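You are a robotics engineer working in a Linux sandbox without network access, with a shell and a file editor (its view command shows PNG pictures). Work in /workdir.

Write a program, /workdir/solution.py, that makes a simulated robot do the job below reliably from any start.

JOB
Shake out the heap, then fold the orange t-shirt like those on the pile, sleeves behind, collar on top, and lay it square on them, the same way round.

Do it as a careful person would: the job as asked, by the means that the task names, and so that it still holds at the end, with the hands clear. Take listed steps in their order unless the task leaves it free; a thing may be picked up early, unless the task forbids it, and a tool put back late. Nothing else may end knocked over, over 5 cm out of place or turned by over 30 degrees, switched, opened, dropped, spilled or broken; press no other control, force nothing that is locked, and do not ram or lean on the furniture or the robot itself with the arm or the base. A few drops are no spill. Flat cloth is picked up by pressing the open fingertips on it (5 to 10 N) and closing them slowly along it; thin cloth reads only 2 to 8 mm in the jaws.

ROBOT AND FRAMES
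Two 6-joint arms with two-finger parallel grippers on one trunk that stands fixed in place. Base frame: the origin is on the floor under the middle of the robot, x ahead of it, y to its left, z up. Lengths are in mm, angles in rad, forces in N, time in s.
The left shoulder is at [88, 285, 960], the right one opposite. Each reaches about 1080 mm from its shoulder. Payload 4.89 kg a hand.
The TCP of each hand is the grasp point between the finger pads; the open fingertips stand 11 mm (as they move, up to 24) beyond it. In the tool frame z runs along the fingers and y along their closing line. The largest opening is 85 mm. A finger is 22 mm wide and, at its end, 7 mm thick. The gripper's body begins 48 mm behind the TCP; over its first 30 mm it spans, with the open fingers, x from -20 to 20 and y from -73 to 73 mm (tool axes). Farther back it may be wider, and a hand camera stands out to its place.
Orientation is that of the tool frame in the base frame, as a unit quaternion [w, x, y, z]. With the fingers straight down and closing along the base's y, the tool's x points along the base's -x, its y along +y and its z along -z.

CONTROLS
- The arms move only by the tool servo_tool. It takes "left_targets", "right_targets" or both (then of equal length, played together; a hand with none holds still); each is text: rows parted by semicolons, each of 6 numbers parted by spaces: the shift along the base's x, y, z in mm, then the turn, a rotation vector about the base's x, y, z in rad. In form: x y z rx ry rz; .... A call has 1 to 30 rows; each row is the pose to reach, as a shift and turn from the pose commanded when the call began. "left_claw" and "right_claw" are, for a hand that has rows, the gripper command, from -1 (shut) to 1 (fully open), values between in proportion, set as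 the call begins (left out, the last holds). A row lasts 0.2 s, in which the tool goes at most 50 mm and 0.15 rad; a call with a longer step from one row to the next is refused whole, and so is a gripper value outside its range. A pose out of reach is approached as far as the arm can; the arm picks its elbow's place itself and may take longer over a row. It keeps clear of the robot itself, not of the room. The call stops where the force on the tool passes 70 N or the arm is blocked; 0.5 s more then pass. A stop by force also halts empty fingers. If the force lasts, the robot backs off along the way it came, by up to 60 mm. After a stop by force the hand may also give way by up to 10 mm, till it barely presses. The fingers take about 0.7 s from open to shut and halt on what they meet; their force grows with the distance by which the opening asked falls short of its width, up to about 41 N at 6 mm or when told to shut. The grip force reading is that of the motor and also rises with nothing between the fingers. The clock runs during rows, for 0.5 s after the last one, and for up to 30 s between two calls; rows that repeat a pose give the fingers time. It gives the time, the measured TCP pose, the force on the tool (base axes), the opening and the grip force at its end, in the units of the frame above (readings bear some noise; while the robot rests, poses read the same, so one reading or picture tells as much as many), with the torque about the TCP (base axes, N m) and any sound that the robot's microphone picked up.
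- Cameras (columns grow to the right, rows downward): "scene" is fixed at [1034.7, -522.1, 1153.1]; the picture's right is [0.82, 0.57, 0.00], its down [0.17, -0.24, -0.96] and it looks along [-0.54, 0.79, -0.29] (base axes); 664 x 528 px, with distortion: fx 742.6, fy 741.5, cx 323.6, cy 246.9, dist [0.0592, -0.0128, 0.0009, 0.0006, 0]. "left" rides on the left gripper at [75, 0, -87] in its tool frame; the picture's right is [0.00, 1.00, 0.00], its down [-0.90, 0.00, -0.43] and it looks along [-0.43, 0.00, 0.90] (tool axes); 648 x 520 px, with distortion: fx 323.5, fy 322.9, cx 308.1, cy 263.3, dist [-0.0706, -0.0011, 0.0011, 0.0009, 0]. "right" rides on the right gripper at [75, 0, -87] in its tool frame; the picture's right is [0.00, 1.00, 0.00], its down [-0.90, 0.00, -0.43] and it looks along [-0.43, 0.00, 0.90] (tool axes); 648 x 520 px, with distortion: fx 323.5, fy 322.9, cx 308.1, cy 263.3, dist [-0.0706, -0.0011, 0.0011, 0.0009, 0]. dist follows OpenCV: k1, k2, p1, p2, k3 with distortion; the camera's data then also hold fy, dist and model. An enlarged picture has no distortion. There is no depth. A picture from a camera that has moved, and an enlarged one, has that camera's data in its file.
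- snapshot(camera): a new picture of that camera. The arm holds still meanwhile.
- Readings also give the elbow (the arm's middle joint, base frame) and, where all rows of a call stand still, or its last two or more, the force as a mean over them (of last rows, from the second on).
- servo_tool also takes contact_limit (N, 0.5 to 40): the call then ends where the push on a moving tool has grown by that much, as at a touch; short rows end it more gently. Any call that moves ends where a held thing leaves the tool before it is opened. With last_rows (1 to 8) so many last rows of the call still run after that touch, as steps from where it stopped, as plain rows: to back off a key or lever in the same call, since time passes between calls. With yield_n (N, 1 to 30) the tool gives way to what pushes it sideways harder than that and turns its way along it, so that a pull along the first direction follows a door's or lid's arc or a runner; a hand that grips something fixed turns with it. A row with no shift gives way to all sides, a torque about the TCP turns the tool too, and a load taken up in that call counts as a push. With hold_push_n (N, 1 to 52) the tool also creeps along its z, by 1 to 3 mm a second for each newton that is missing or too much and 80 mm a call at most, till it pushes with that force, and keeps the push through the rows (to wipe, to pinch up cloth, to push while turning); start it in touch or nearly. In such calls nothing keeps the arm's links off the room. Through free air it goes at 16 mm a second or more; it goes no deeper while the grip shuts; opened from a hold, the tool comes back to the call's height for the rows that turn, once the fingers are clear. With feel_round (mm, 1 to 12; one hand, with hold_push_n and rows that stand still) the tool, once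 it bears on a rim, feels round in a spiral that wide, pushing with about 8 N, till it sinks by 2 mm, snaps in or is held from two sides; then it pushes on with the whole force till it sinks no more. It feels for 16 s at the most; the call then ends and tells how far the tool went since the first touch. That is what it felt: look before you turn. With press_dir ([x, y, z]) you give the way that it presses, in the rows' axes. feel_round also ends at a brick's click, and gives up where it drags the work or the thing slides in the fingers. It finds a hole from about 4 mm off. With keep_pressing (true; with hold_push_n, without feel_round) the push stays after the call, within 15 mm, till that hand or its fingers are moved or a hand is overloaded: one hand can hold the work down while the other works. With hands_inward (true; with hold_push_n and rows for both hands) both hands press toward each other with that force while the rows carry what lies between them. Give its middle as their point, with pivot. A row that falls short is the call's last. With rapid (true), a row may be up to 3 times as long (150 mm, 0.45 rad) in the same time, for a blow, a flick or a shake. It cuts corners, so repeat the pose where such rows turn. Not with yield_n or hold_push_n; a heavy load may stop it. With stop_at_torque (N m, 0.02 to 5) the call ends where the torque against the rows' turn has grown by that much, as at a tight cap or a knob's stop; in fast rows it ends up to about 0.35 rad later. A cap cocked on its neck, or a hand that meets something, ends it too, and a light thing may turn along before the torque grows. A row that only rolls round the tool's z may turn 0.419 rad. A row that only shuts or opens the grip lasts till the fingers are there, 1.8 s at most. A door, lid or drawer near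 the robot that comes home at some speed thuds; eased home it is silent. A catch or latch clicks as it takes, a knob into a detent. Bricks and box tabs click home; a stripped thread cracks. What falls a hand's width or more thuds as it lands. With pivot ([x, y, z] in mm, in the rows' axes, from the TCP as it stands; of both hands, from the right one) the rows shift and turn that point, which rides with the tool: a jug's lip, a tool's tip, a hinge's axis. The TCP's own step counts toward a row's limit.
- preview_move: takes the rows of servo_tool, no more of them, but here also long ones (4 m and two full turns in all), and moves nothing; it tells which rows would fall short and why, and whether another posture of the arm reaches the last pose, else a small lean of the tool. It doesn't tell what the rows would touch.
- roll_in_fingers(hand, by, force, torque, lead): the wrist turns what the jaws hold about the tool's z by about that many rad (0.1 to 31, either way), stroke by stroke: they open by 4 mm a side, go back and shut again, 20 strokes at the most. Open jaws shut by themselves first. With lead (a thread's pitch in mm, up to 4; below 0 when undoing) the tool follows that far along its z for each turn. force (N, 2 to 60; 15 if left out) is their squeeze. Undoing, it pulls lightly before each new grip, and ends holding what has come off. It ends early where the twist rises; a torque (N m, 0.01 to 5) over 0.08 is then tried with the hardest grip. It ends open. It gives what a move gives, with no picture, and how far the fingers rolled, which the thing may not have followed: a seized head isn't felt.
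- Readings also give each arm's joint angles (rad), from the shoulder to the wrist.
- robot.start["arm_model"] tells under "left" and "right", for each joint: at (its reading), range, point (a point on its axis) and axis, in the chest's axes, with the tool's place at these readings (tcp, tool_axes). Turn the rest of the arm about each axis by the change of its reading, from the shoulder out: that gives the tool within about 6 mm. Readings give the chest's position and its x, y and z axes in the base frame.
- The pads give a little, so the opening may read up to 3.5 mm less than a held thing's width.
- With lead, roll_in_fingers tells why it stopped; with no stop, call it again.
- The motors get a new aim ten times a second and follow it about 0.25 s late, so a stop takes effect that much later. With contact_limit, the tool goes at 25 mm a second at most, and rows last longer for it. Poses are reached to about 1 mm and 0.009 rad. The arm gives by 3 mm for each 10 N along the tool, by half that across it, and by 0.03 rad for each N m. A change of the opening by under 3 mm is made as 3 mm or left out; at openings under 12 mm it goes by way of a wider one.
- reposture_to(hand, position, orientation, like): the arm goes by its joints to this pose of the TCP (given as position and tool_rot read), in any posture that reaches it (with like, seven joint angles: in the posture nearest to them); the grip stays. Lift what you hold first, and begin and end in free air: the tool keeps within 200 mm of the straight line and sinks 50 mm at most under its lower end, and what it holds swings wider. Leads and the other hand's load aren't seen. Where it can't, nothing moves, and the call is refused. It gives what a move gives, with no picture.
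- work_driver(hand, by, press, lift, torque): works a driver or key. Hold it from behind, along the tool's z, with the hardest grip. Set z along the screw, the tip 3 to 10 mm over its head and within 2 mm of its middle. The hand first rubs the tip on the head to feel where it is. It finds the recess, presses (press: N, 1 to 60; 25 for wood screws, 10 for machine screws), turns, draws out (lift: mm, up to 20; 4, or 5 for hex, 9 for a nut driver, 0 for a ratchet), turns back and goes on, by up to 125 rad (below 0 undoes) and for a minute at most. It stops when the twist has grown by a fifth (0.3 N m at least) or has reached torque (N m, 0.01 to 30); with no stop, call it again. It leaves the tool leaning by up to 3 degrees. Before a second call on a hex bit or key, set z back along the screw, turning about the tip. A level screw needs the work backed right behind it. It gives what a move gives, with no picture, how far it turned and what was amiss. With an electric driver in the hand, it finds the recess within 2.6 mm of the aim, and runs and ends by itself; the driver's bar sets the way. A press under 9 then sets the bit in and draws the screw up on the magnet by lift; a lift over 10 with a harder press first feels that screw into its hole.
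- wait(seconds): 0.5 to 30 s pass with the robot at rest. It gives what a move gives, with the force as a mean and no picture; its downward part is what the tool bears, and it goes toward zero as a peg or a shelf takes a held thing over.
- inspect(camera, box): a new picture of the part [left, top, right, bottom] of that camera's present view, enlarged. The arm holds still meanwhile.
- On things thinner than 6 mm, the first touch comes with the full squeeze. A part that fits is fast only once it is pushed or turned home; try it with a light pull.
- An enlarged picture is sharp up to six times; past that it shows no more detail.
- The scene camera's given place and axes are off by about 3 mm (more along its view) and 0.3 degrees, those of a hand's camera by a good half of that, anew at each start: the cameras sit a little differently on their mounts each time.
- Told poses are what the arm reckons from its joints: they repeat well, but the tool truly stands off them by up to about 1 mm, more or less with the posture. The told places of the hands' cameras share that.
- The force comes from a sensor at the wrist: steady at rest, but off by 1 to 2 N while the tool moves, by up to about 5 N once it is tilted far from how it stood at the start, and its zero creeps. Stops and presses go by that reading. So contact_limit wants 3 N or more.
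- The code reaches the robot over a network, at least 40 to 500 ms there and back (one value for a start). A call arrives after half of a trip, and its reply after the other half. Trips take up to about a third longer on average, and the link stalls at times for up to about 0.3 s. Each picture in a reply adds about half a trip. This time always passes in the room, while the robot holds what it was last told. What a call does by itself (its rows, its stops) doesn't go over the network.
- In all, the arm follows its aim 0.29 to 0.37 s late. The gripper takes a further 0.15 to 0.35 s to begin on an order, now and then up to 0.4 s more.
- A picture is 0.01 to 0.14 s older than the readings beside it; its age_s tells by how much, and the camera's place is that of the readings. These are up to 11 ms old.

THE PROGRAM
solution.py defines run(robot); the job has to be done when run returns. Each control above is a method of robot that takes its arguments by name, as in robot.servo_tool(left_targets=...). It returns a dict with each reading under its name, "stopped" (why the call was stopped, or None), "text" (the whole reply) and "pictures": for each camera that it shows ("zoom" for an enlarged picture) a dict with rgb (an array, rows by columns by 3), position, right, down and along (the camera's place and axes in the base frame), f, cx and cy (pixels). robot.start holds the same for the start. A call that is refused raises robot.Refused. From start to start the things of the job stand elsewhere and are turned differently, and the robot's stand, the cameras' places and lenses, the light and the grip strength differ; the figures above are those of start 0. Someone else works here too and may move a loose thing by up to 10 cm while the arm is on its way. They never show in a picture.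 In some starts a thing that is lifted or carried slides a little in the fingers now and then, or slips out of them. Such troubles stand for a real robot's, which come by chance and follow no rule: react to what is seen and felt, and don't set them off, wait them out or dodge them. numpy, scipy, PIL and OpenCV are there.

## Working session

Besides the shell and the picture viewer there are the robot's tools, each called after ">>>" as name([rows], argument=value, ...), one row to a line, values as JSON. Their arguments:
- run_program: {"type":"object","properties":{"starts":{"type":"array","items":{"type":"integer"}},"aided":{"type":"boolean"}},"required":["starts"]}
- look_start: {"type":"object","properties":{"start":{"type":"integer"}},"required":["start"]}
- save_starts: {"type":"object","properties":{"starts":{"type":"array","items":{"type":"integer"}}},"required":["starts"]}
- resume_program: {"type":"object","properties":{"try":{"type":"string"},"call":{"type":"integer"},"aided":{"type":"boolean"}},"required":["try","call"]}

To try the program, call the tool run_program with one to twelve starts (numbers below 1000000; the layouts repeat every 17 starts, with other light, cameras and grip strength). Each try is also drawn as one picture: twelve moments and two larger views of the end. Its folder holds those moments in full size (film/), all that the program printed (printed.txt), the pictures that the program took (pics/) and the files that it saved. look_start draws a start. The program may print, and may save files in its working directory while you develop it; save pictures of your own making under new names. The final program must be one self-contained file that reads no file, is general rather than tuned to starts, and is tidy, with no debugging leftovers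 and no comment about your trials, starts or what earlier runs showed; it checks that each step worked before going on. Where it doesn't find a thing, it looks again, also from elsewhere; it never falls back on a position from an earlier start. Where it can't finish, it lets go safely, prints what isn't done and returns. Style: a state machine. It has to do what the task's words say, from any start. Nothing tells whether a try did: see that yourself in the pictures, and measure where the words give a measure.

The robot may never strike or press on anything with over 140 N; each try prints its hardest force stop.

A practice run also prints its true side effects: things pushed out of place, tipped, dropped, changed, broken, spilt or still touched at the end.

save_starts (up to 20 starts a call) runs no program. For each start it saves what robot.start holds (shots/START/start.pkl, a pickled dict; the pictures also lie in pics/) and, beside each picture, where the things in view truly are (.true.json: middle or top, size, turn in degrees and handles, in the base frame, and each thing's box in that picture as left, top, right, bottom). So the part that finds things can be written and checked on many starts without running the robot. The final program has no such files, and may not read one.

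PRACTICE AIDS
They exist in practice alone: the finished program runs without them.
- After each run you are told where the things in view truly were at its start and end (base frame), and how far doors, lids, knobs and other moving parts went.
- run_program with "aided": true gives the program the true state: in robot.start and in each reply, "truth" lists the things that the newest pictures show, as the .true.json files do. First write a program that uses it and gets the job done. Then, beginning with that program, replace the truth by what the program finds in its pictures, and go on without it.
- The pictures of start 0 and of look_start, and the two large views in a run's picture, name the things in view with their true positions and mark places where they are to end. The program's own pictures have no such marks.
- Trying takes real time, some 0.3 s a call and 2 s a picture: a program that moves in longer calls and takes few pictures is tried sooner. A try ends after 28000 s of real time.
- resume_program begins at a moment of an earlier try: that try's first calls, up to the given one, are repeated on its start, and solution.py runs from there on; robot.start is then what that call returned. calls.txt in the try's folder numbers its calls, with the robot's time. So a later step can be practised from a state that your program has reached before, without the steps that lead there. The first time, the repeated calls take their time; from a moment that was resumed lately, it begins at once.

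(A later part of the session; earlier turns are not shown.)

View /workdir/tmp/top059.png

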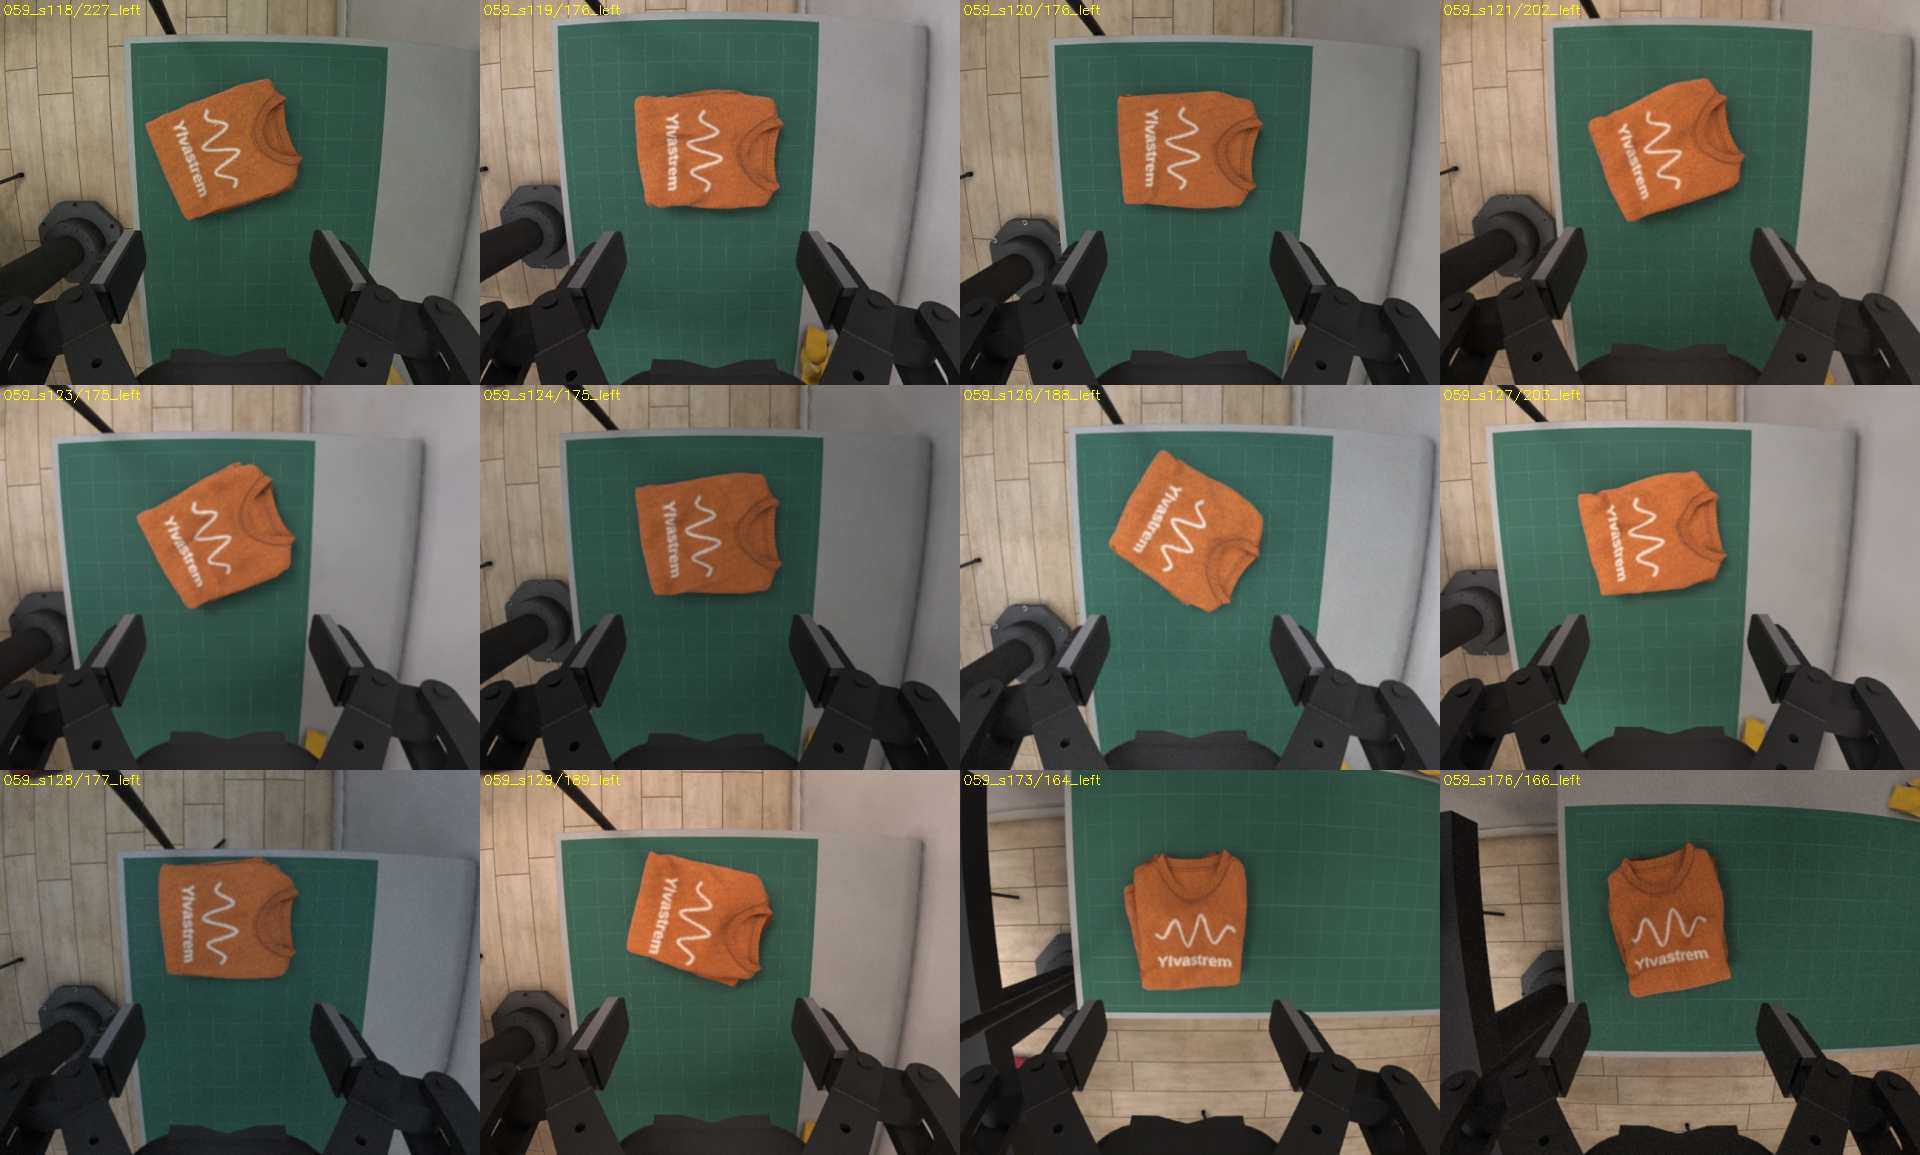

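View /workdir/tmp/end059.png

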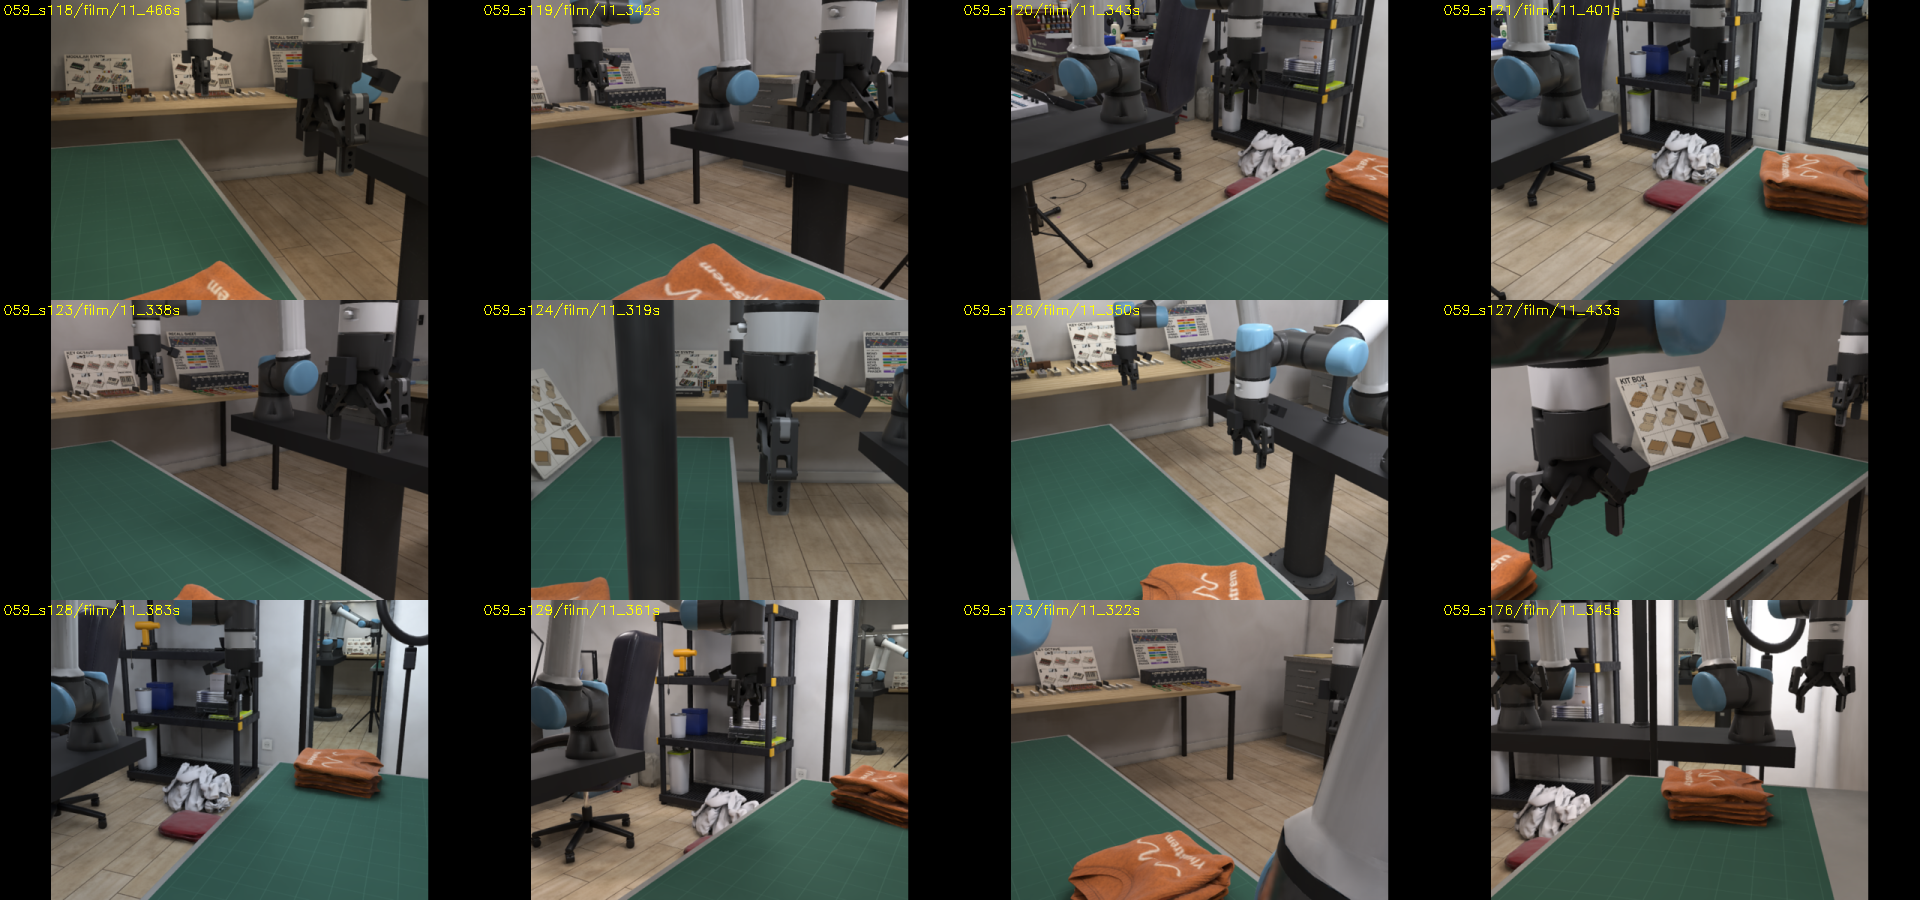

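```bash
cd /workdir; cat tmp/off.py; cat tmp/fin.py | head -80; grep -n "^def \|^class \|    def " solution.py; cat runs/059_start173/pics/164_left.json; tail -20 runs/059_start173/calls.txt
```

```text
import sys,json,glob,math,cv2,numpy as np
sys.path.insert(0,'/workdir')
exec(''.join(open(f'/workdir/src/{f}.py').read() for f in('a_geometry','b_vision','c_arms','d_job')))
def I(v): return np.round(v).astype(int).tolist()
def pic(path):
    d=json.load(open(path[:-4]+'.json')); d['rgb']=cv2.imread(path)[:,:,::-1].copy(); return d
import sys,glob,re,ast,math,numpy as np
for d in sorted(glob.glob('/workdir/runs/%s_*'%sys.argv[1])):
    L=open(d+'/log.txt').read().split('== ')
    for blk in L:
        if not blk.startswith('check_stack'): continue
        T=[ast.literal_eval(l.split('truth ')[1]) for l in blk.split('\n') if 'truth {' in l]
        sh=[t for t in T if 'neck' in t]; sl=sorted([t for t in T if 'neck' not in t],key=lambda t:-t['centre'][2])
        if not sh or not sl: print(d[-8:],'no truth',len(sh),len(sl)); continue
        sh=sh[0]; s=sl[0]; a=math.radians(s['yaw']+90); R=np.array([[math.cos(a),math.sin(a)],[-math.sin(a),math.cos(a)]])
        f=lambda p:'(%4d %4d %d)'%(*(R@(np.array(p[:2])-s['centre'][:2])),p[2])
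        b=re.search(r'box \[.*?\] (\[.*)',blk); p=re.search(r'print at (.*)',blk)
        print(d[-8:],s['centre'][2],'c',f(sh['centre']),'n',f(sh['neck']),'h',f(sh['own_corners'][0]),f(sh['own_corners'][1]),'top',sh['top_z'],b and b.group(1),p and p.group(1))
27:class Trouble(Exception):
31:class Missed(Trouble):
35:class GiveUp(Exception):
41:def norm(v):
45:def unit(v):
49:def wrap(a):
53:def heading(a):
57:def angle_of(v):
61:def perp(v):
65:def turning(a):
69:def distances(points, point):
73:def resample(polygon, step=5.0, smooth=1.2):
87:def centroid(polygon):
92:def depth_in(polygon, point):
97:def inside(polygon, point, depth):
103:def ends_of(outline, score):
109:class Frame:
112:    def __init__(self, origin, angle):
118:    def xy(self, own):
121:    def own(self, xy):
133:def to_cells(xy):
137:def to_xy(cells):
141:def disk(radius):
146:def filled(polygon, grow=0):
153:def outlines(mask, least=4000):
160:def project(picture, points):
173:class Plan:
176:    def __init__(self, picture, height):
193:    def outline_at(self, point, without=None):
198:    def printed(self, polygon):
207:    def shows_print(self, polygon):
211:def find_mat(plans):
225:def find_bare_spot(plans, point):
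232:def find_posts(pictures, table, edge):
254:def on_shoulder_line(across):
258:class Pattern:
261:    def __init__(self, folds=(), length=SHIRT_LENGTH, taper=0.0):
262:        def half(side):
270:class Fit(Frame):
273:    def __init__(self, pattern, outline, guess):
300:    def agrees_at(self, own, radius=45):
304:    def hem_corner(self, side):
311:    def sleeve_share(self, side):
316:    def edge_near(self, own, inset):
323:def find_pattern(pattern, outline):
345:def find_folded(plan):
352:class Box(Frame):
355:    def __init__(self, outline, angle):
372:    def polygon(self):
390:def pose(xy, z, yaw=0.0, lean=(0.0, 0.0)):
394:def shifted(q, xy=(0.0, 0.0), dz=0.0):
398:def rotation(q):
402:def finger_length(opening):
407:def behind(tips, opening=SHUT, gap=0.0):
412:def bearing(hand, xy):
416:def posture(hand, q):
436:def together(*stages):
441:class Arms:
444:    def __init__(self, robot):
452:    def room(self, hand, q):
458:    def within_reach(self, hand, q):
469:    def pinch_pose(self, hand, xy, z, closing, near_yaw=None):
484:    def leaning_pinch(self, hand, xy, z, lean):
490:    def position(self, hand):
493:    def orientation(self, hand):
496:    def at(self, hand):
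506:    def play(self, paths, opening=None, **options):
532:    def rows(self, goals, step):
545:    def go(self, goals, step=45.0, rest=0, **options):
552:    def stay(self, hands, rows, **options):
555:    def width(self, hand):
558:    def gripping(self, hand):
561:    def check_hold(self):
566:    def pinch(self, tips, opening, above=70):
579:    def let_go(self, hands, opening=40, sweep=(0.0, 0.0), rise=0.0):
586:    def shake(self, drop):
590:    def feel(self, hand, start, way):
598:    def touch(self, hand, tips, margin):
602:    def slide(self, hand, push, shift, turn=0.0):
612:    def lift(self, hand):
615:    def picture(self, hand, box=None):
626:class Span:
629:    def __init__(self, arms):
636:    def poses(self, middle, z, angle, wider=0.0, leans=(0.0, 0.0)):
643:def edge_grips(axes, z):
654:def drape(length, t):
661:class Bench(Frame):
678:class SideBench(Bench):
681:    def __init__(self, near, right, pile):
696:class EndBench(Bench):
699:    def __init__(self, near, right):
726:class Job:
729:    def __init__(self, robot):
749:    def run(self, state=None):
762:    def attempt(self, state):
774:    def parked(self, hand):
777:    def park(self, *hands):
780:    def out_of_the_way(self, hand):
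783:    def on_table(self, point):
787:    def look_at_bench(self, hand=None, aside=20):
797:    def look_down(self, hand, point, surface):
810:    def look_at_pile(self):
829:    def survey(self):
861:    def measure(self):
872:    def make_room(self):
880:    def bring_pile(self, place):
894:    def pressing_pose(self, z, shift=(0, 0)):
899:    def move_pile(self, place, top):
912:    def find_end(self):
938:    def pick_up(self):
948:    def shake_out(self):
954:        def over(share, height, yaw, lean=(0, 0)):
965:    def draw_out(self):
987:    def stretch(self, axes):
999:    def lay(self, span, axes, hanging, start, end):
1001:        def at(depth, height, slack=0):
1010:    def judge(self):
1031:    def sleeve_grips(self, fit, sides):
1042:    def corner_grip(self, fit, sides):
1054:    def sleeves_open(fit):
1057:    def lies_flat(self, fit):
1064:    def spread(self):
1078:    def look_at_folds(self):
1092:    def fold_side(self):
1119:    def fold_hem(self):
1123:        def middle(along):
1137:        def swing(end, part):
1153:    def find_collar(self, strip, along):
1167:    def look_at_packet(self):
1180:    def turn_shirt(self):
1197:    def fetch_pile(self):
1202:    def take_up(self):
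1213:    def stack(self):
1219:        def lifted(t):
1231:        def carried(share):
1235:        def laid(place, leans):
1245:    def check_stack(self):
1266:    def return_stack(self):
1274:    def recover(self):
1288:    def clear_pile(self):
1308:    def put_aside(self):
1319:    def stand_down(self):
1329:    def put_down(self):
1336:    def put_pile_back(self):
1341:def run(robot):
{"position": [552.6, 275.8, 1191.6], "right": [1.0, 0.0022, -0.0015], "down": [0.0025, -0.9845, 0.1757], "along": [-0.001, -0.1757, -0.9845], "f": 323.5, "cx": 308.1, "cy": 263.3, "fy": 322.9, "dist": [-0.0706, -0.0011, 0.0011, 0.0009, 0], "model": "radial", "age_s": 0.051}114 274.7 s servo_tool
115 275.9 s servo_tool
116 277.2 s servo_tool
117 279.7 s servo_tool
118 283.5 s servo_tool
119 284.8 s servo_tool
120 290.0 s servo_tool
121 294.0 s servo_tool
122 295.5 s servo_tool
123 297.3 s servo_tool
124 303.1 s servo_tool
125 303.2 s snapshot
126 307.2 s servo_tool
127 310.1 s servo_tool
128 311.4 s servo_tool
129 312.8 s servo_tool
130 313.9 s servo_tool
131 317.6 s servo_tool
132 317.7 s snapshot
133 322.0 s servo_tool
```

View /workdir/runs/059_start173/film.png

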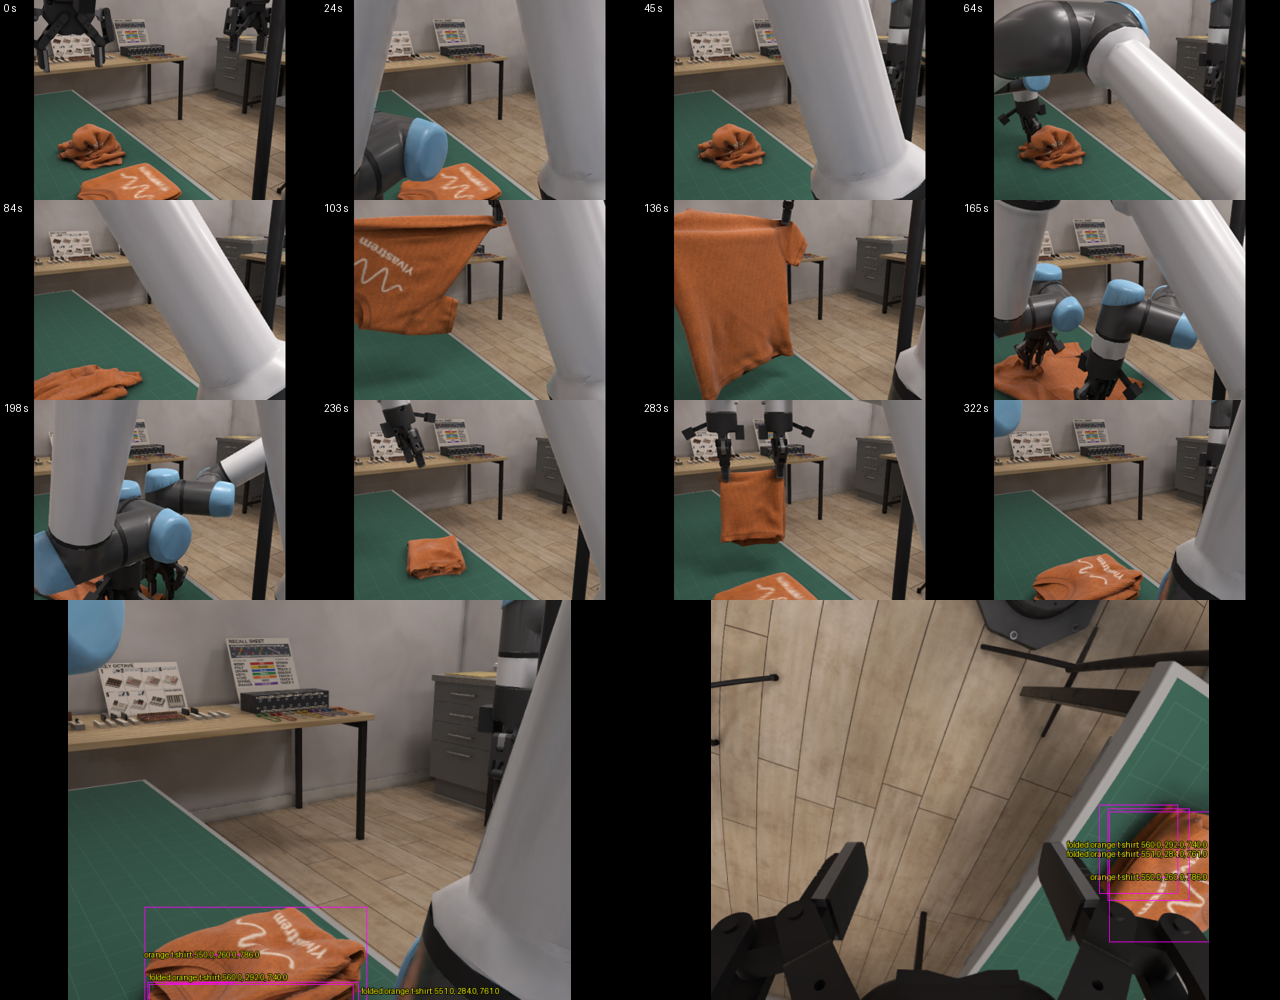

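```bash
cd /workdir; sed -n 1,25p solution.py; sed -n 120,210p solution.py; sed -n 345,388p solution.py; sed -n 795,912p solution.py; sed -n 1078,1345p solution.py
```

```text
"""Shake out a heaped t-shirt, fold it like those on the pile and lay it on them.

The shirt is shaken and drawn out by two opposite corners till its shoulders lie open, then
laid face down by its sleeves. Both sides are folded onto its back and the hem over them. The
pile is slid within reach of both hands, the folded shirt is turned over onto it, and the stack
is slid back to where the pile stood.

Class Job holds the states; each one looks first, acts, and names the state that follows. A
slip or an untidy result leads through the state recover back to shaking out.

Lengths are in mm and angles in rad, in the robot's base frame.
"""
import math
from collections import Counter

import cv2
import numpy as np
from scipy.ndimage import gaussian_filter1d
from scipy.spatial import cKDTree
from scipy.spatial.transform import Rotation

HANDS = ("left", "right")
OTHER = {"left": "right", "right": "left"}
SIDE = {"left": 1, "right": -1}


    def own(self, xy):
        return (np.asarray(xy, float) - self.origin) @ turning(self.angle)


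# ---------------------------------------------------------------- pictures

CELL = 2.0
GRID_CORNER = np.array([200.0, -750.0])
GRID_SIZE = (540, 850)
MAT_TINT = (0.63, 0.85)    # the mat's red and blue as shares of its green; it sets the white balance


def to_cells(xy):
    return ((np.asarray(xy, float) - GRID_CORNER) / CELL)[..., ::-1]


def to_xy(cells):
    return np.asarray(cells, float)[..., ::-1] * CELL + GRID_CORNER


def disk(radius):
    n = 2 * round(radius / CELL) + 1
    return cv2.getStructuringElement(cv2.MORPH_ELLIPSE, (n, n))


def filled(polygon, grow=0):
    """Mask of a polygon on the grid, grown or (below 0) shrunk."""
    mask = np.zeros(GRID_SIZE, np.uint8)
    cv2.fillPoly(mask, [np.round(to_cells(polygon) * 8).astype(np.int32)], 1, shift=3)
    return (cv2.dilate if grow > 0 else cv2.erode)(mask, disk(abs(grow))) > 0


def outlines(mask, least=4000):
    """Outlines of the patches of a mask, the largest first."""
    found, _ = cv2.findContours(mask.astype(np.uint8), cv2.RETR_EXTERNAL, cv2.CHAIN_APPROX_NONE)
    found = sorted(found, key=cv2.contourArea, reverse=True)
    return [to_xy(c[:, 0]) for c in found if cv2.contourArea(c) * CELL ** 2 > least]


def project(picture, points):
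    """Pixel columns and rows of points in the base frame."""
    axes = np.array([picture["right"], picture["down"], picture["along"]], float)
    q = (points - np.array(picture["position"], float)) @ axes.T
    x, y = (q[..., i] / np.maximum(q[..., 2], 1e-3) for i in (0, 1))
    k1, k2, p1, p2, k3 = picture.get("dist", np.zeros(5))
    r2 = np.minimum(x * x + y * y, 3.0)
    k = 1 + r2 * (k1 + r2 * (k2 + r2 * k3))
    u = x * k + 2 * p1 * x * y + p2 * (r2 + 2 * x * x)
    v = y * k + p1 * (r2 + 2 * y * y) + 2 * p2 * x * y
    return u * picture["f"] + picture["cx"], v * picture.get("fy", picture["f"]) + picture["cy"]


class Plan:
    """A picture redrawn on the level plane at a height, with masks of what it shows."""

    def __init__(self, picture, height):
        x, y = (GRID_CORNER[i] + CELL * np.arange(GRID_SIZE[i]) for i in (0, 1))
        grid = np.stack(np.meshgrid(x, y, [height], indexing="ij"), -1)[:, :, 0]
        u, v = (a.astype(np.float32) for a in project(picture, grid))
        rows, columns = picture["rgb"].shape[:2]
        self.seen = (u > 0) & (u < columns - 1) & (v > 0) & (v < rows - 1)
        self.rgb = cv2.remap(picture["rgb"], u, v, cv2.INTER_LINEAR)
        r, g, b = cv2.split(cv2.GaussianBlur(self.rgb, (3, 3), 0).astype(np.float32) + 4)
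        green = (g > 1.25 * r) & (g > 0.95 * b) & (g > 25)
        self.mat = cv2.morphologyEx(green.astype(np.uint8), cv2.MORPH_OPEN, disk(6)) > 0
        if np.sum(self.mat & self.seen) > 500:
            r, b = (c * share / np.median((c / g)[self.mat & self.seen]) for c, share in zip((r, b), MAT_TINT))
        orange = (r > 1.47 * g) & (g > 1.15 * b) & (r > 45)
        orange = cv2.morphologyEx(orange.astype(np.uint8), cv2.MORPH_OPEN, disk(2))
        orange |= cv2.dilate(orange, disk(4)) & (r > 1.3 * g)
        self.cloth = cv2.morphologyEx(orange, cv2.MORPH_CLOSE, disk(4)) > 0

    def outline_at(self, point, without=None):
        """The outline of the cloth at or nearest to a point, or None."""
        cloth = self.cloth if without is None else self.cloth & ~without
        return max(outlines(cloth), key=lambda o: depth_in(o, point), default=None)

    def printed(self, polygon):
        """The places within a polygon that show the pale print."""
        within = filled(polygon, -8) & self.seen
        if not within.any():
            return np.zeros((0, 2))
        _, saturation, value = cv2.split(cv2.cvtColor(self.rgb, cv2.COLOR_RGB2HSV))
        pale = (saturation < 0.6 * np.median(saturation[within])) & (value >= np.median(value[within]))
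        return to_xy(np.argwhere(within & pale)[:, ::-1])

    def shows_print(self, polygon):
        return len(self.printed(polygon)) * CELL ** 2 > 700


def find_folded(plan):
    """The fit of the folded shirt that shows its print, or None."""
    fits = [find_pattern(FOLDED, outline) for outline in outlines(plan.cloth, 25000) if plan.shows_print(outline)]
    fits = [fit for fit in fits if fit.match > 0.3 and fit.cover > 0.8 and plan.shows_print(fit.polygon)]
    return max(fits, key=lambda fit: fit.match, default=None)


class Box(Frame):
    """The rectangle of a folded shirt, from its outline. Ahead is toward the collar."""

    def __init__(self, outline, angle):
        points, normals = resample(outline, 3.0, 3.0)
        for gate in (0.45, 0.25, 0.2):
            off = wrap(4 * (np.arctan2(normals[:, 1], normals[:, 0]) - angle)) / 4
            angle += np.sum(off[np.abs(off) < gate]) / max(np.sum(np.abs(off) < gate), 1)
        p, n = points @ turning(angle), normals @ turning(angle)
        edges = p[n[:, 0] < -0.85, 0], p[n[:, 1] < -0.85, 1], p[n[:, 1] > 0.85, 1]
        if min(map(len, edges)) < 10:
            raise Trouble("the folded shirt has no straight edges")
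        bottom, right, left = map(np.median, edges)
        low, high = np.array([bottom, right]), np.array([p[:, 0].max(), left])
        super().__init__(turning(angle) @ (low + high) / 2, angle)
        self.size = high - low
        self.length, self.width = self.size
        self.sticks_out = float(np.max(np.abs(self.own(points)) - self.size / 2))

    @property
    def polygon(self):
        return self.xy(np.array([(1, 1), (1, -1), (-1, -1), (-1, 1)]) * self.size / 2)


# ---------------------------------------------------------------- the arms

# A pose is [x, y, z, yaw, lean_x, lean_y]. With yaw and lean zero the fingers point down and
# close along y; lean is the way the fingertips swing out, its length the angle from the plumb.
ARM_BASE = {"left": np.array([60.0, 420.0, 960.0]), "right": np.array([60.0, -420.0, 960.0])}
UPPER_ARM, FOREARM, WRIST_LINK, TOOL_LENGTH = 425.0, 392.0, 100.0, 242.0
WRIST_INWARD, ELBOW_INWARD = 134.0, 180.0    # from the forearm, to the wrist and to the elbow's cap
POST_CLEARANCE = 85.0                        # from the middle of a link to the middle of a post
FINGERS_DOWN = Rotation.from_quat([0, 1, 0, 0])
CAMERA_IN_TOOL = np.array([75.0, 0.0, -87.0])
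FINGER_WIDTH = 22.0
OPEN, SHUT = 85.0, 0.0

        return plan, plan.outline_at(self.where, without=filled(self.pile.polygon, 25))

    def look_down(self, hand, point, surface):
        """The plan of a surface from a camera plumb over a point."""
        for side in (SIDE[hand], -SIDE[hand]):
            for lean in np.arange(0, 1.0, 0.03):
                view = pose(point, surface + 410, -side * np.pi / 2, (lean, 0.27 * side))
                view[:3] -= rotation(view).apply(CAMERA_IN_TOOL)
                if posture(hand, view)[0] > 8:
                    break
            if not self.arms.posts or self.arms.room(hand, view) > 4:
                break
        self.arms.go({hand: view, OTHER[hand]: self.parked(OTHER[hand])}, rest=1, opening=OPEN)
        return Plan(self.arms.picture(hand), surface)

    def look_at_pile(self):
        """Measure the pile from above, following it if it is not where it was."""
        point = self.pile.origin
        for aside in ((0, 0), (0, -100), (-100, 0), (0, 60)):
            plan = self.look_down("left", point + aside, self.pile_top - 12)
            fit = find_folded(plan)
            if fit is None:
                continue
            outline = outlines(plan.cloth & filled(fit.polygon, 40))[0]
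            box = Box(outline, fit.angle)
            if box.own(plan.printed(fit.polygon).mean(axis=0))[0] > 0:
                box = Box(outline, fit.angle + np.pi)
            if norm(box.origin - point - aside) < 45:
                return box
            point = box.origin
        raise Trouble("the pile is not in sight")

    # ------------------------------------------------------------ finding things

    def survey(self):
        """Find the mat, the pile and the shirt, and choose the place of work."""
        pictures = []
        for x, lean in ((640, 0.13), (600, -0.35), (680, 0.45)):
            self.arms.go({hand: pose((x, 180 + 200 * SIDE[hand]), self.table + 470, 0, (lean, 0)) for hand in HANDS},
                         rest=1, opening=OPEN)
            pictures += [self.arms.picture(hand) for hand in HANDS]
            plans = [Plan(picture, self.table) for picture in pictures]
            mat = find_mat(plans)
            piles = [fit for fit in (find_folded(Plan(picture, self.pile_top - 20)) for picture in pictures) if fit]
            if mat is None or not piles:
                continue
            pile = max(piles, key=lambda fit: fit.match)
            heaps = [outline for plan in plans for outline in outlines(plan.cloth & ~filled(pile.polygon, 60), 12000)]
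            if heaps:
                break
        else:
            raise GiveUp("the mat, the pile or the shirt is not in sight")
        self.where = np.mean([centroid(outline) for outline in heaps], axis=0)
        self.pile = Box(pile.polygon, pile.angle)
        if self.bench is not None:
            return self.make_room
        near, right, left = self.mat = mat
        if right > -150:
            self.bench = EndBench(near, right)
            self.arms.posts, self.arms.leftmost = find_posts(pictures[-2:], self.table, near - 20), left + 130
        else:
            self.bench = SideBench(near, right, pile)
        hand = self.bench.eye
        self.grips = {hand: pose(find_bare_spot(plans, self.bench.xy((60, 200 * SIDE[hand]))), self.table)}
        return self.measure

    def measure(self):
        """Feel the heights of the pile and the table, and take the pile's size."""
        self.pile = self.look_at_pile()
        self.pile_top = self.arms.touch("left", self.pressing_pose(self.pile_top), 25)
        self.pile = self.look_at_pile()
        self.size = self.pile.size
        ((hand, tips),) = self.grips.items()
        self.table = self.arms.touch(hand, tips, 25)
        self.arms.lift(hand)
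        return self.make_room

    def make_room(self):
        """Slide the pile off the bench, if it stands there."""
        place = self.home if self.bench.pile_aside is None else self.bench.pile_aside
        if place is not None and not self.bring_pile(place):
            return self.make_room
        self.fetched = False
        return self.find_end

    def bring_pile(self, place):
        """Whether the pile stands square at a place. If it does not, one step is taken toward that."""
        self.pile = self.look_at_pile()
        lag = (self.pile.size - self.size) @ np.abs(self.slid @ turning(self.pile.angle))
        if lag > 15:
            self.pile.origin += self.slid * lag / 2
            self.arms.touch("left", self.pressing_pose(self.pile_top), 32)
            self.arms.slide("left", LIGHT_PRESS, -lag * self.slid)
        elif norm(self.pile.origin - place) > 22:
            self.move_pile(place, self.pile_top)
        else:
            return True
        return False

    def pressing_pose(self, z, shift=(0, 0)):
        """On the pile, with the arm kept back from the mat's left end before and after a shift."""
        back = np.clip(self.pile.origin[1] + max(shift[1], 0) + 155 - self.mat[2], 0, 45)
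        return pose(self.pile.origin - (0, back), z, self.pile.angle - np.pi / 2)

    def move_pile(self, place, top):
        """Slide the pile to a place. Returns the height at which its top was felt."""
        if self.home is None:
            self.home = self.pile.origin
        shift = place - self.pile.origin
        top = self.arms.touch("left", self.pressing_pose(top, shift), 32)
        self.slid = unit(shift)
        self.arms.slide("left", FIRM_PRESS, shift + 10 * self.slid)
        self.pile.origin = place
        return top

    # ------------------------------------------------------------ shaking out

    def find_end(self):
    def look_at_folds(self):
        """Follow the shirt through its side folds; one that went wrong shows in the outline."""
        _, outline = self.look_at_bench()
        if outline is None:
            raise Trouble("the shirt is not in sight")
        self.shirt = fit = Fit(Pattern(self.folds, taper=TAPER), outline, self.shirt)
        if fit.match < 0.55 or fit.cover < 0.9 or fit.outside > 2500:
            raise Trouble("the shirt is not folded neatly")
        own = fit.own(outline)
        for side in self.folds:
            edge = (side * own[:, 1] > 40) & (own[:, 0] < -60) & (own[:, 0] > 30 - SHIRT_LENGTH)
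            self.folds[side] = float(np.median(own[edge] @ (-TAPER / SHIRT_LENGTH, side)))
        return fit, own

    def fold_side(self):
        """Fold one side with its sleeve onto the back."""
        fit, own = self.look_at_folds()
        side = -1 if 1 in self.folds else 1
        half = self.pile.width / 2 + 1
        line = half + np.clip(half - self.folds.get(-side, half), -8, 8)
        far = self.bench.sleeve_hands[side]
        near = OTHER[far]
        tip = own[np.argmax(own @ unit((0.3, side)))]
        corners = {far: (tip - (12, 14 * side), 12, 0.3, 16),
                   near: (fit.hem_corner(side) + (25, -8 * side), 8, 0.4, 10)}
        tips, paths = {}, {}
        for hand, (corner, depth, lean, lands) in corners.items():
            point = inside(fit.outline, fit.xy(corner), depth + 3 * self.arms.misses)
            tips[hand] = self.arms.leaning_pinch(hand, point, self.table, lean * fit.ahead)
            # A pinch that closes along the fold takes up cloth as the flap turns over round it.
            taken_up = 3 + 48 * math.sin(tips[hand][3] - fit.angle) ** 2
            way = 2 * (fit.own(point) @ (-TAPER / SHIRT_LENGTH, side) - line) - taken_up
            paths[hand] = [behind(shifted(tips[hand], -side * fit.left * way * share, lands * share + way * height))
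                           for share, height in ARCH_UP + ARCH_DOWN]
        self.arms.pinch(tips, 26)
        self.arms.go(paths, step=25)
        self.arms.let_go(HANDS, 30)
        self.park(*HANDS)
        self.folds[side] = line
        return self.fold_hem if len(self.folds) == 2 else self.fold_side

    def fold_hem(self):
        """Draw the shirt nearer by its hem and lay the hem over onto the shoulders."""
        fit, own = self.look_at_folds()

        def middle(along):
            across = own[np.abs(own[:, 0] - along) < 20, 1]
            return (np.median(across[across > 30]) + np.median(across[across < -30])) / 2

        hem = np.median(own[(np.abs(own[:, 1]) < 75) & (own[:, 0] < -300), 0])
        grip = fit.xy((hem + 12, middle(hem + 35)))
        strip = Frame(grip, angle_of(fit.xy((-70, middle(-70))) - grip))
        self.arms.pinch(edge_grips(strip, self.table), 40)
        span = Span(self.arms)
        start = strip.xy((-max(self.bench.own(fit.origin)[0] - 290, 30), 0))
        spared, height = self.bench.hem_pull
        self.arms.go(together(span.poses(strip.xy((-15, 0)), self.table + 15, strip.angle),
                              span.poses(start + spared * strip.ahead, self.table + height, strip.angle)), step=30)

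        def swing(end, part):
            way = norm(end - start)
            return together(*(span.poses(start + (end - start) * share, self.table + 15 + 8 * share + way * height,
                                         angle_of(end - start)) for share, height in part if share * way > spared + 20))

        short = np.clip(2 * self.pile.length + hem + 28, 28, 40)
        strip = Frame(start, strip.angle)
        self.arms.go(swing(strip.xy((-hem - 24 - short, 0)), ARCH_UP), step=35, rest=1)
        collar = self.find_collar(strip, -hem - 24)
        away = unit(collar - start)
        self.arms.go(swing(collar - short * away, ARCH_DOWN), step=35)
        self.arms.let_go(HANDS, 30, sweep=35 * away)
        self.where = collar - away * self.pile.length / 2
        self.left_to_do = "the shirt is not laid on the pile"
        return self.turn_shirt

    def find_collar(self, strip, along):
        """The middle of the collar end, which each hand sees past its fingers on its own side."""
        ends = []
        for hand in HANDS:
            outline = Plan(self.arms.picture(hand), self.table + 6).outline_at(strip.xy((along - 60, 0)))
            own = strip.own(outline if outline is not None else np.zeros((0, 2))) * [1, SIDE[hand]]
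            own = own[(np.abs(own[:, 0] - along + 30) < 80) & (own[:, 1] > 0) & (own[:, 1] < 130)]
            tip = own[:, 0].max(initial=0)
            edge = own[(own[:, 0] < tip - 45) & (own[:, 0] > tip - 90) & (own[:, 1] > 55), 1]
            if len(edge) < 8 or abs(tip - along) > 45:
                raise Trouble("the shoulders are not in sight")
            ends.append((tip, SIDE[hand] * np.median(edge)))
        return strip.xy(np.mean(ends, axis=0))

    def look_at_packet(self):
        """Measure the folded shirt from above."""
        for _ in range(3):
            plan = self.look_down(self.bench.eye, self.where, self.table + 15)
            outline = plan.outline_at(self.where, without=filled(self.pile.polygon, 20))
            if outline is None:
                break
            was, self.shirt = self.where, Box(outline, self.shirt.angle)
            self.where = self.shirt.origin
            if norm(self.where - was) < 45:
                return self.shirt
        raise Trouble("the shirt is not in sight")

    def turn_shirt(self):
        """Slide the folded shirt round on the table, till its fold points away."""
        box = self.look_at_packet()
        if np.abs(box.size - self.size).max() > 20 or box.sticks_out > 12:
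            raise Trouble("the shirt is not folded neatly")
        place = self.bench.packet
        turn = wrap(place.angle + np.pi - box.angle)
        if abs(turn) < 0.2 and norm(place.origin - box.origin) < 22:
            return self.fetch_pile
        self.park("left")
        self.arms.touch("right", pose(box.origin, self.table + 22, self.bench.angle - turn / 2), 24)
        self.arms.slide("right", LIGHT_PRESS, place.origin - box.origin, turn)
        self.where, self.shirt = place.origin, Frame(place.origin, box.angle + turn)
        return self.turn_shirt

    # ------------------------------------------------------------ stacking

    def fetch_pile(self):
        """Slide the pile to where both hands reach over it."""
        self.fetched = True
        return self.take_up if self.bring_pile(self.bench.stacking) else self.fetch_pile

    def take_up(self):
        """Pinch the fold at both its corners, through all the layers."""
        box = self.look_at_packet()
        for depth in (16, 22, 26):
            fold = Frame(box.xy((depth - box.length / 2, 0)), box.angle + np.pi)
            self.arms.pinch(edge_grips(fold, self.table + 4), 2 * depth + 18)
            if min(self.arms.width(hand) for hand in HANDS) > ALL_LAYERS:
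                return self.stack
            self.arms.let_go(HANDS, 50)
        raise Trouble("the fingers do not get the whole fold")

    def stack(self):
        """Lift the shirt till it hangs, lay it chest up on the pile, collar first, and draw it into place."""
        span, pile, box = Span(self.arms), self.pile, self.shirt
        length, away = box.length - 16, span.angle
        top = self.pile_top + length + 45

        def lifted(t):
            reach, height = drape(length, t)
            return span.poses(box.xy((box.length / 2 - reach - 25 * t, 0)), self.table + 20 + height, away, 3 * t)

        hanging = box.xy((box.length / 2 - 45, 0))
        rise = map(lifted, np.linspace(0, np.pi / 2, 6)[1:])
        self.arms.go(together(*rise, span.poses(hanging, top, away, 5)), step=30)
        self.arms.go(span.poses(hanging, top, away, 20), step=3, contact_limit=3)
        span, turn = Span(self.arms), wrap(pile.angle - away)
        end = 23 - pile.length / 2
        beyond = end + length + 21

        def carried(share):
            middle = hanging + share * (pile.xy((beyond, 0)) - hanging)
            return span.poses(middle, top, away + share * turn, -3, share * LANDING_LEANS)

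        def laid(place, leans):
            return span.poses(pile.xy((place[0], 0)), self.pile_top + 22 + place[1], away + turn, -3, leans)

        self.on_pile = True
        self.arms.go(together(*map(carried, np.linspace(0, 1, 7)[1:])), step=30, rest=3)
        way = [np.multiply(drape(length, t), (-1, 1)) + (beyond, -11 * t) for t in np.linspace(1.45, 0, 8)] + [(end, 0)]
        self.arms.go(together(*map(laid, way, np.linspace(LANDING_LEANS, self.bench.leans, len(way)))), step=25)
        self.arms.let_go(HANDS, 30, sweep=-40 * pile.ahead, rise=5)
        return self.check_stack

    def check_stack(self):
        """See that the shirt lies square on the pile with its print up, here and back in the pile's place."""
        plan = self.look_down("left", self.pile.origin, self.pile_top + 10)
        outline = plan.outline_at(self.pile.origin)
        if outline is None or not plan.shows_print(outline):
            raise Trouble("the shirt does not lie chest up on the pile")
        box = Box(outline, self.pile.angle)
        along, across = box.own(plan.printed(outline).mean(axis=0))
        square = np.abs(box.size - self.size).max() < 24 and box.sticks_out < 13
        # The print tells where the shirt's own ends lie within the outline of the whole stack.
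        collar = along + PRINT_TO_COLLAR
        short = max(box.length / 2 - collar, collar - self.size[0] + box.length / 2)
        if not square or abs(across) > 16 or short > 18:
            raise Trouble("the shirt does not lie neatly on the pile")
        self.pile.origin = box.origin
        self.left_to_do = "the pile is not back in its place"
        if self.home is not None and norm(box.origin - self.home) > 12:
            return self.return_stack
        self.park(*HANDS)
        return None

    def return_stack(self):
        """Slide the pile, with the shirt on it, back to where it stood."""
        if self.move_pile(self.home, self.pile_top + 22) < self.pile_top + 4:
            raise Trouble("the pile has not grown")
        return self.check_stack

    # ------------------------------------------------------------ after trouble

    def recover(self):
        """Keep the shirt in one hand if it is still held, and start again from how things lie."""
        arms = self.arms
        self.left_to_do = "the shirt is not folded or laid on the pile"
        if len(arms.holding) == 2:
            arms.let_go(["right"])
        pile_in_use = self.on_pile or self.fetched
        if arms.holding:
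            return self.put_aside if pile_in_use or arms.holding[0] not in self.bench.trails else self.shake_out
        arms.let_go(HANDS, OPEN)
        if pile_in_use:
            return self.clear_pile
        return self.judge if self.visits["find_end"] else self.survey

    def clear_pile(self):
        """Take off what lies on or against the pile."""
        plan = self.look_down("left", self.pile.origin, self.pile_top - 12)
        outline = plan.outline_at(self.pile.origin)
        if outline is None:
            raise GiveUp("the pile is not in sight")
        end = min(outline, key=lambda point: depth_in(self.pile.polygon, point))
        inward = unit(self.pile.origin - end)
        if depth_in(self.pile.polygon, end) < -70:
            tips = self.arms.pinch_pose("left", end + 25 * inward, self.table, perp(inward))
        elif self.on_pile:
            tips = pose(self.pile.origin, self.pile_top + 20, self.pile.angle - np.pi / 2)
        else:
            return self.make_room
        if tips is None:
            raise GiveUp("the shirt lies out of reach")
        self.on_pile = False
        self.arms.pinch({"left": tips}, 50, above=120)
        return self.put_aside

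    def put_aside(self):
        """Lift the shirt clear of the pile and lay it down beside it."""
        (hand,) = self.arms.holding
        here, self.where = self.arms.at(hand), self.bench.shirt_aside
        self.arms.go({hand: [pose(here[:2], self.table + 560, here[3]), pose(self.where, self.table + 560),
                             pose(self.where, self.table + 110)],
                      OTHER[hand]: self.out_of_the_way(OTHER[hand])}, opening=OPEN)
        self.arms.let_go([hand], OPEN)
        self.on_pile = False
        return self.clear_pile

    def stand_down(self):
        """Put down what is held, give the pile its place back and lift the hands clear."""
        if self.bench is None:
            return
        for step in (self.put_down, self.put_pile_back, lambda: self.park(*HANDS)):
            try:
                step()
            except Trouble as trouble:
                print(f"stand_down: {trouble}")

    def put_down(self):
        if len(self.arms.holding) == 2:
            self.arms.let_go(["right"])
        if self.arms.holding:
            self.put_aside()
        self.arms.let_go(HANDS, OPEN)

    def put_pile_back(self):
        if self.home is not None and norm(self.pile.origin - self.home) > 20:
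            self.move_pile(self.home, self.pile_top + 15)


def run(robot):
    Job(robot).run()
```

```bash
cd /workdir; for d in runs/059_start*; do echo $d $(ls $d/pics/*.png | xargs -n1 basename | tail -6); done
```

```text
runs/059_start118 194_right.png 197_left.png 205_left.png 207_right.png 220_left.png 227_left.png
runs/059_start119 142_right.png 144_left.png 153_left.png 156_right.png 168_left.png 176_left.png
runs/059_start120 142_right.png 144_left.png 153_left.png 155_right.png 168_left.png 176_left.png
runs/059_start121 168_right.png 171_left.png 179_left.png 182_right.png 194_left.png 202_left.png
runs/059_start123 141_right.png 143_left.png 152_left.png 154_right.png 167_left.png 175_left.png
runs/059_start124 141_right.png 143_left.png 152_left.png 154_right.png 167_left.png 175_left.png
runs/059_start126 154_right.png 156_left.png 165_left.png 167_right.png 180_left.png 188_left.png
runs/059_start127 170_right.png 172_left.png 181_left.png 183_right.png 195_left.png 203_left.png
runs/059_start128 143_right.png 145_left.png 154_left.png 157_right.png 169_left.png 177_left.png
runs/059_start129 156_right.png 158_left.png 167_left.png 169_right.png 181_left.png 189_left.png
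runs/059_start173 129_left.png 131_left.png 140_left.png 143_left.png 157_left.png 164_left.png
runs/059_start176 130_left.png 132_left.png 142_left.png 144_left.png 158_left.png 166_left.png
```

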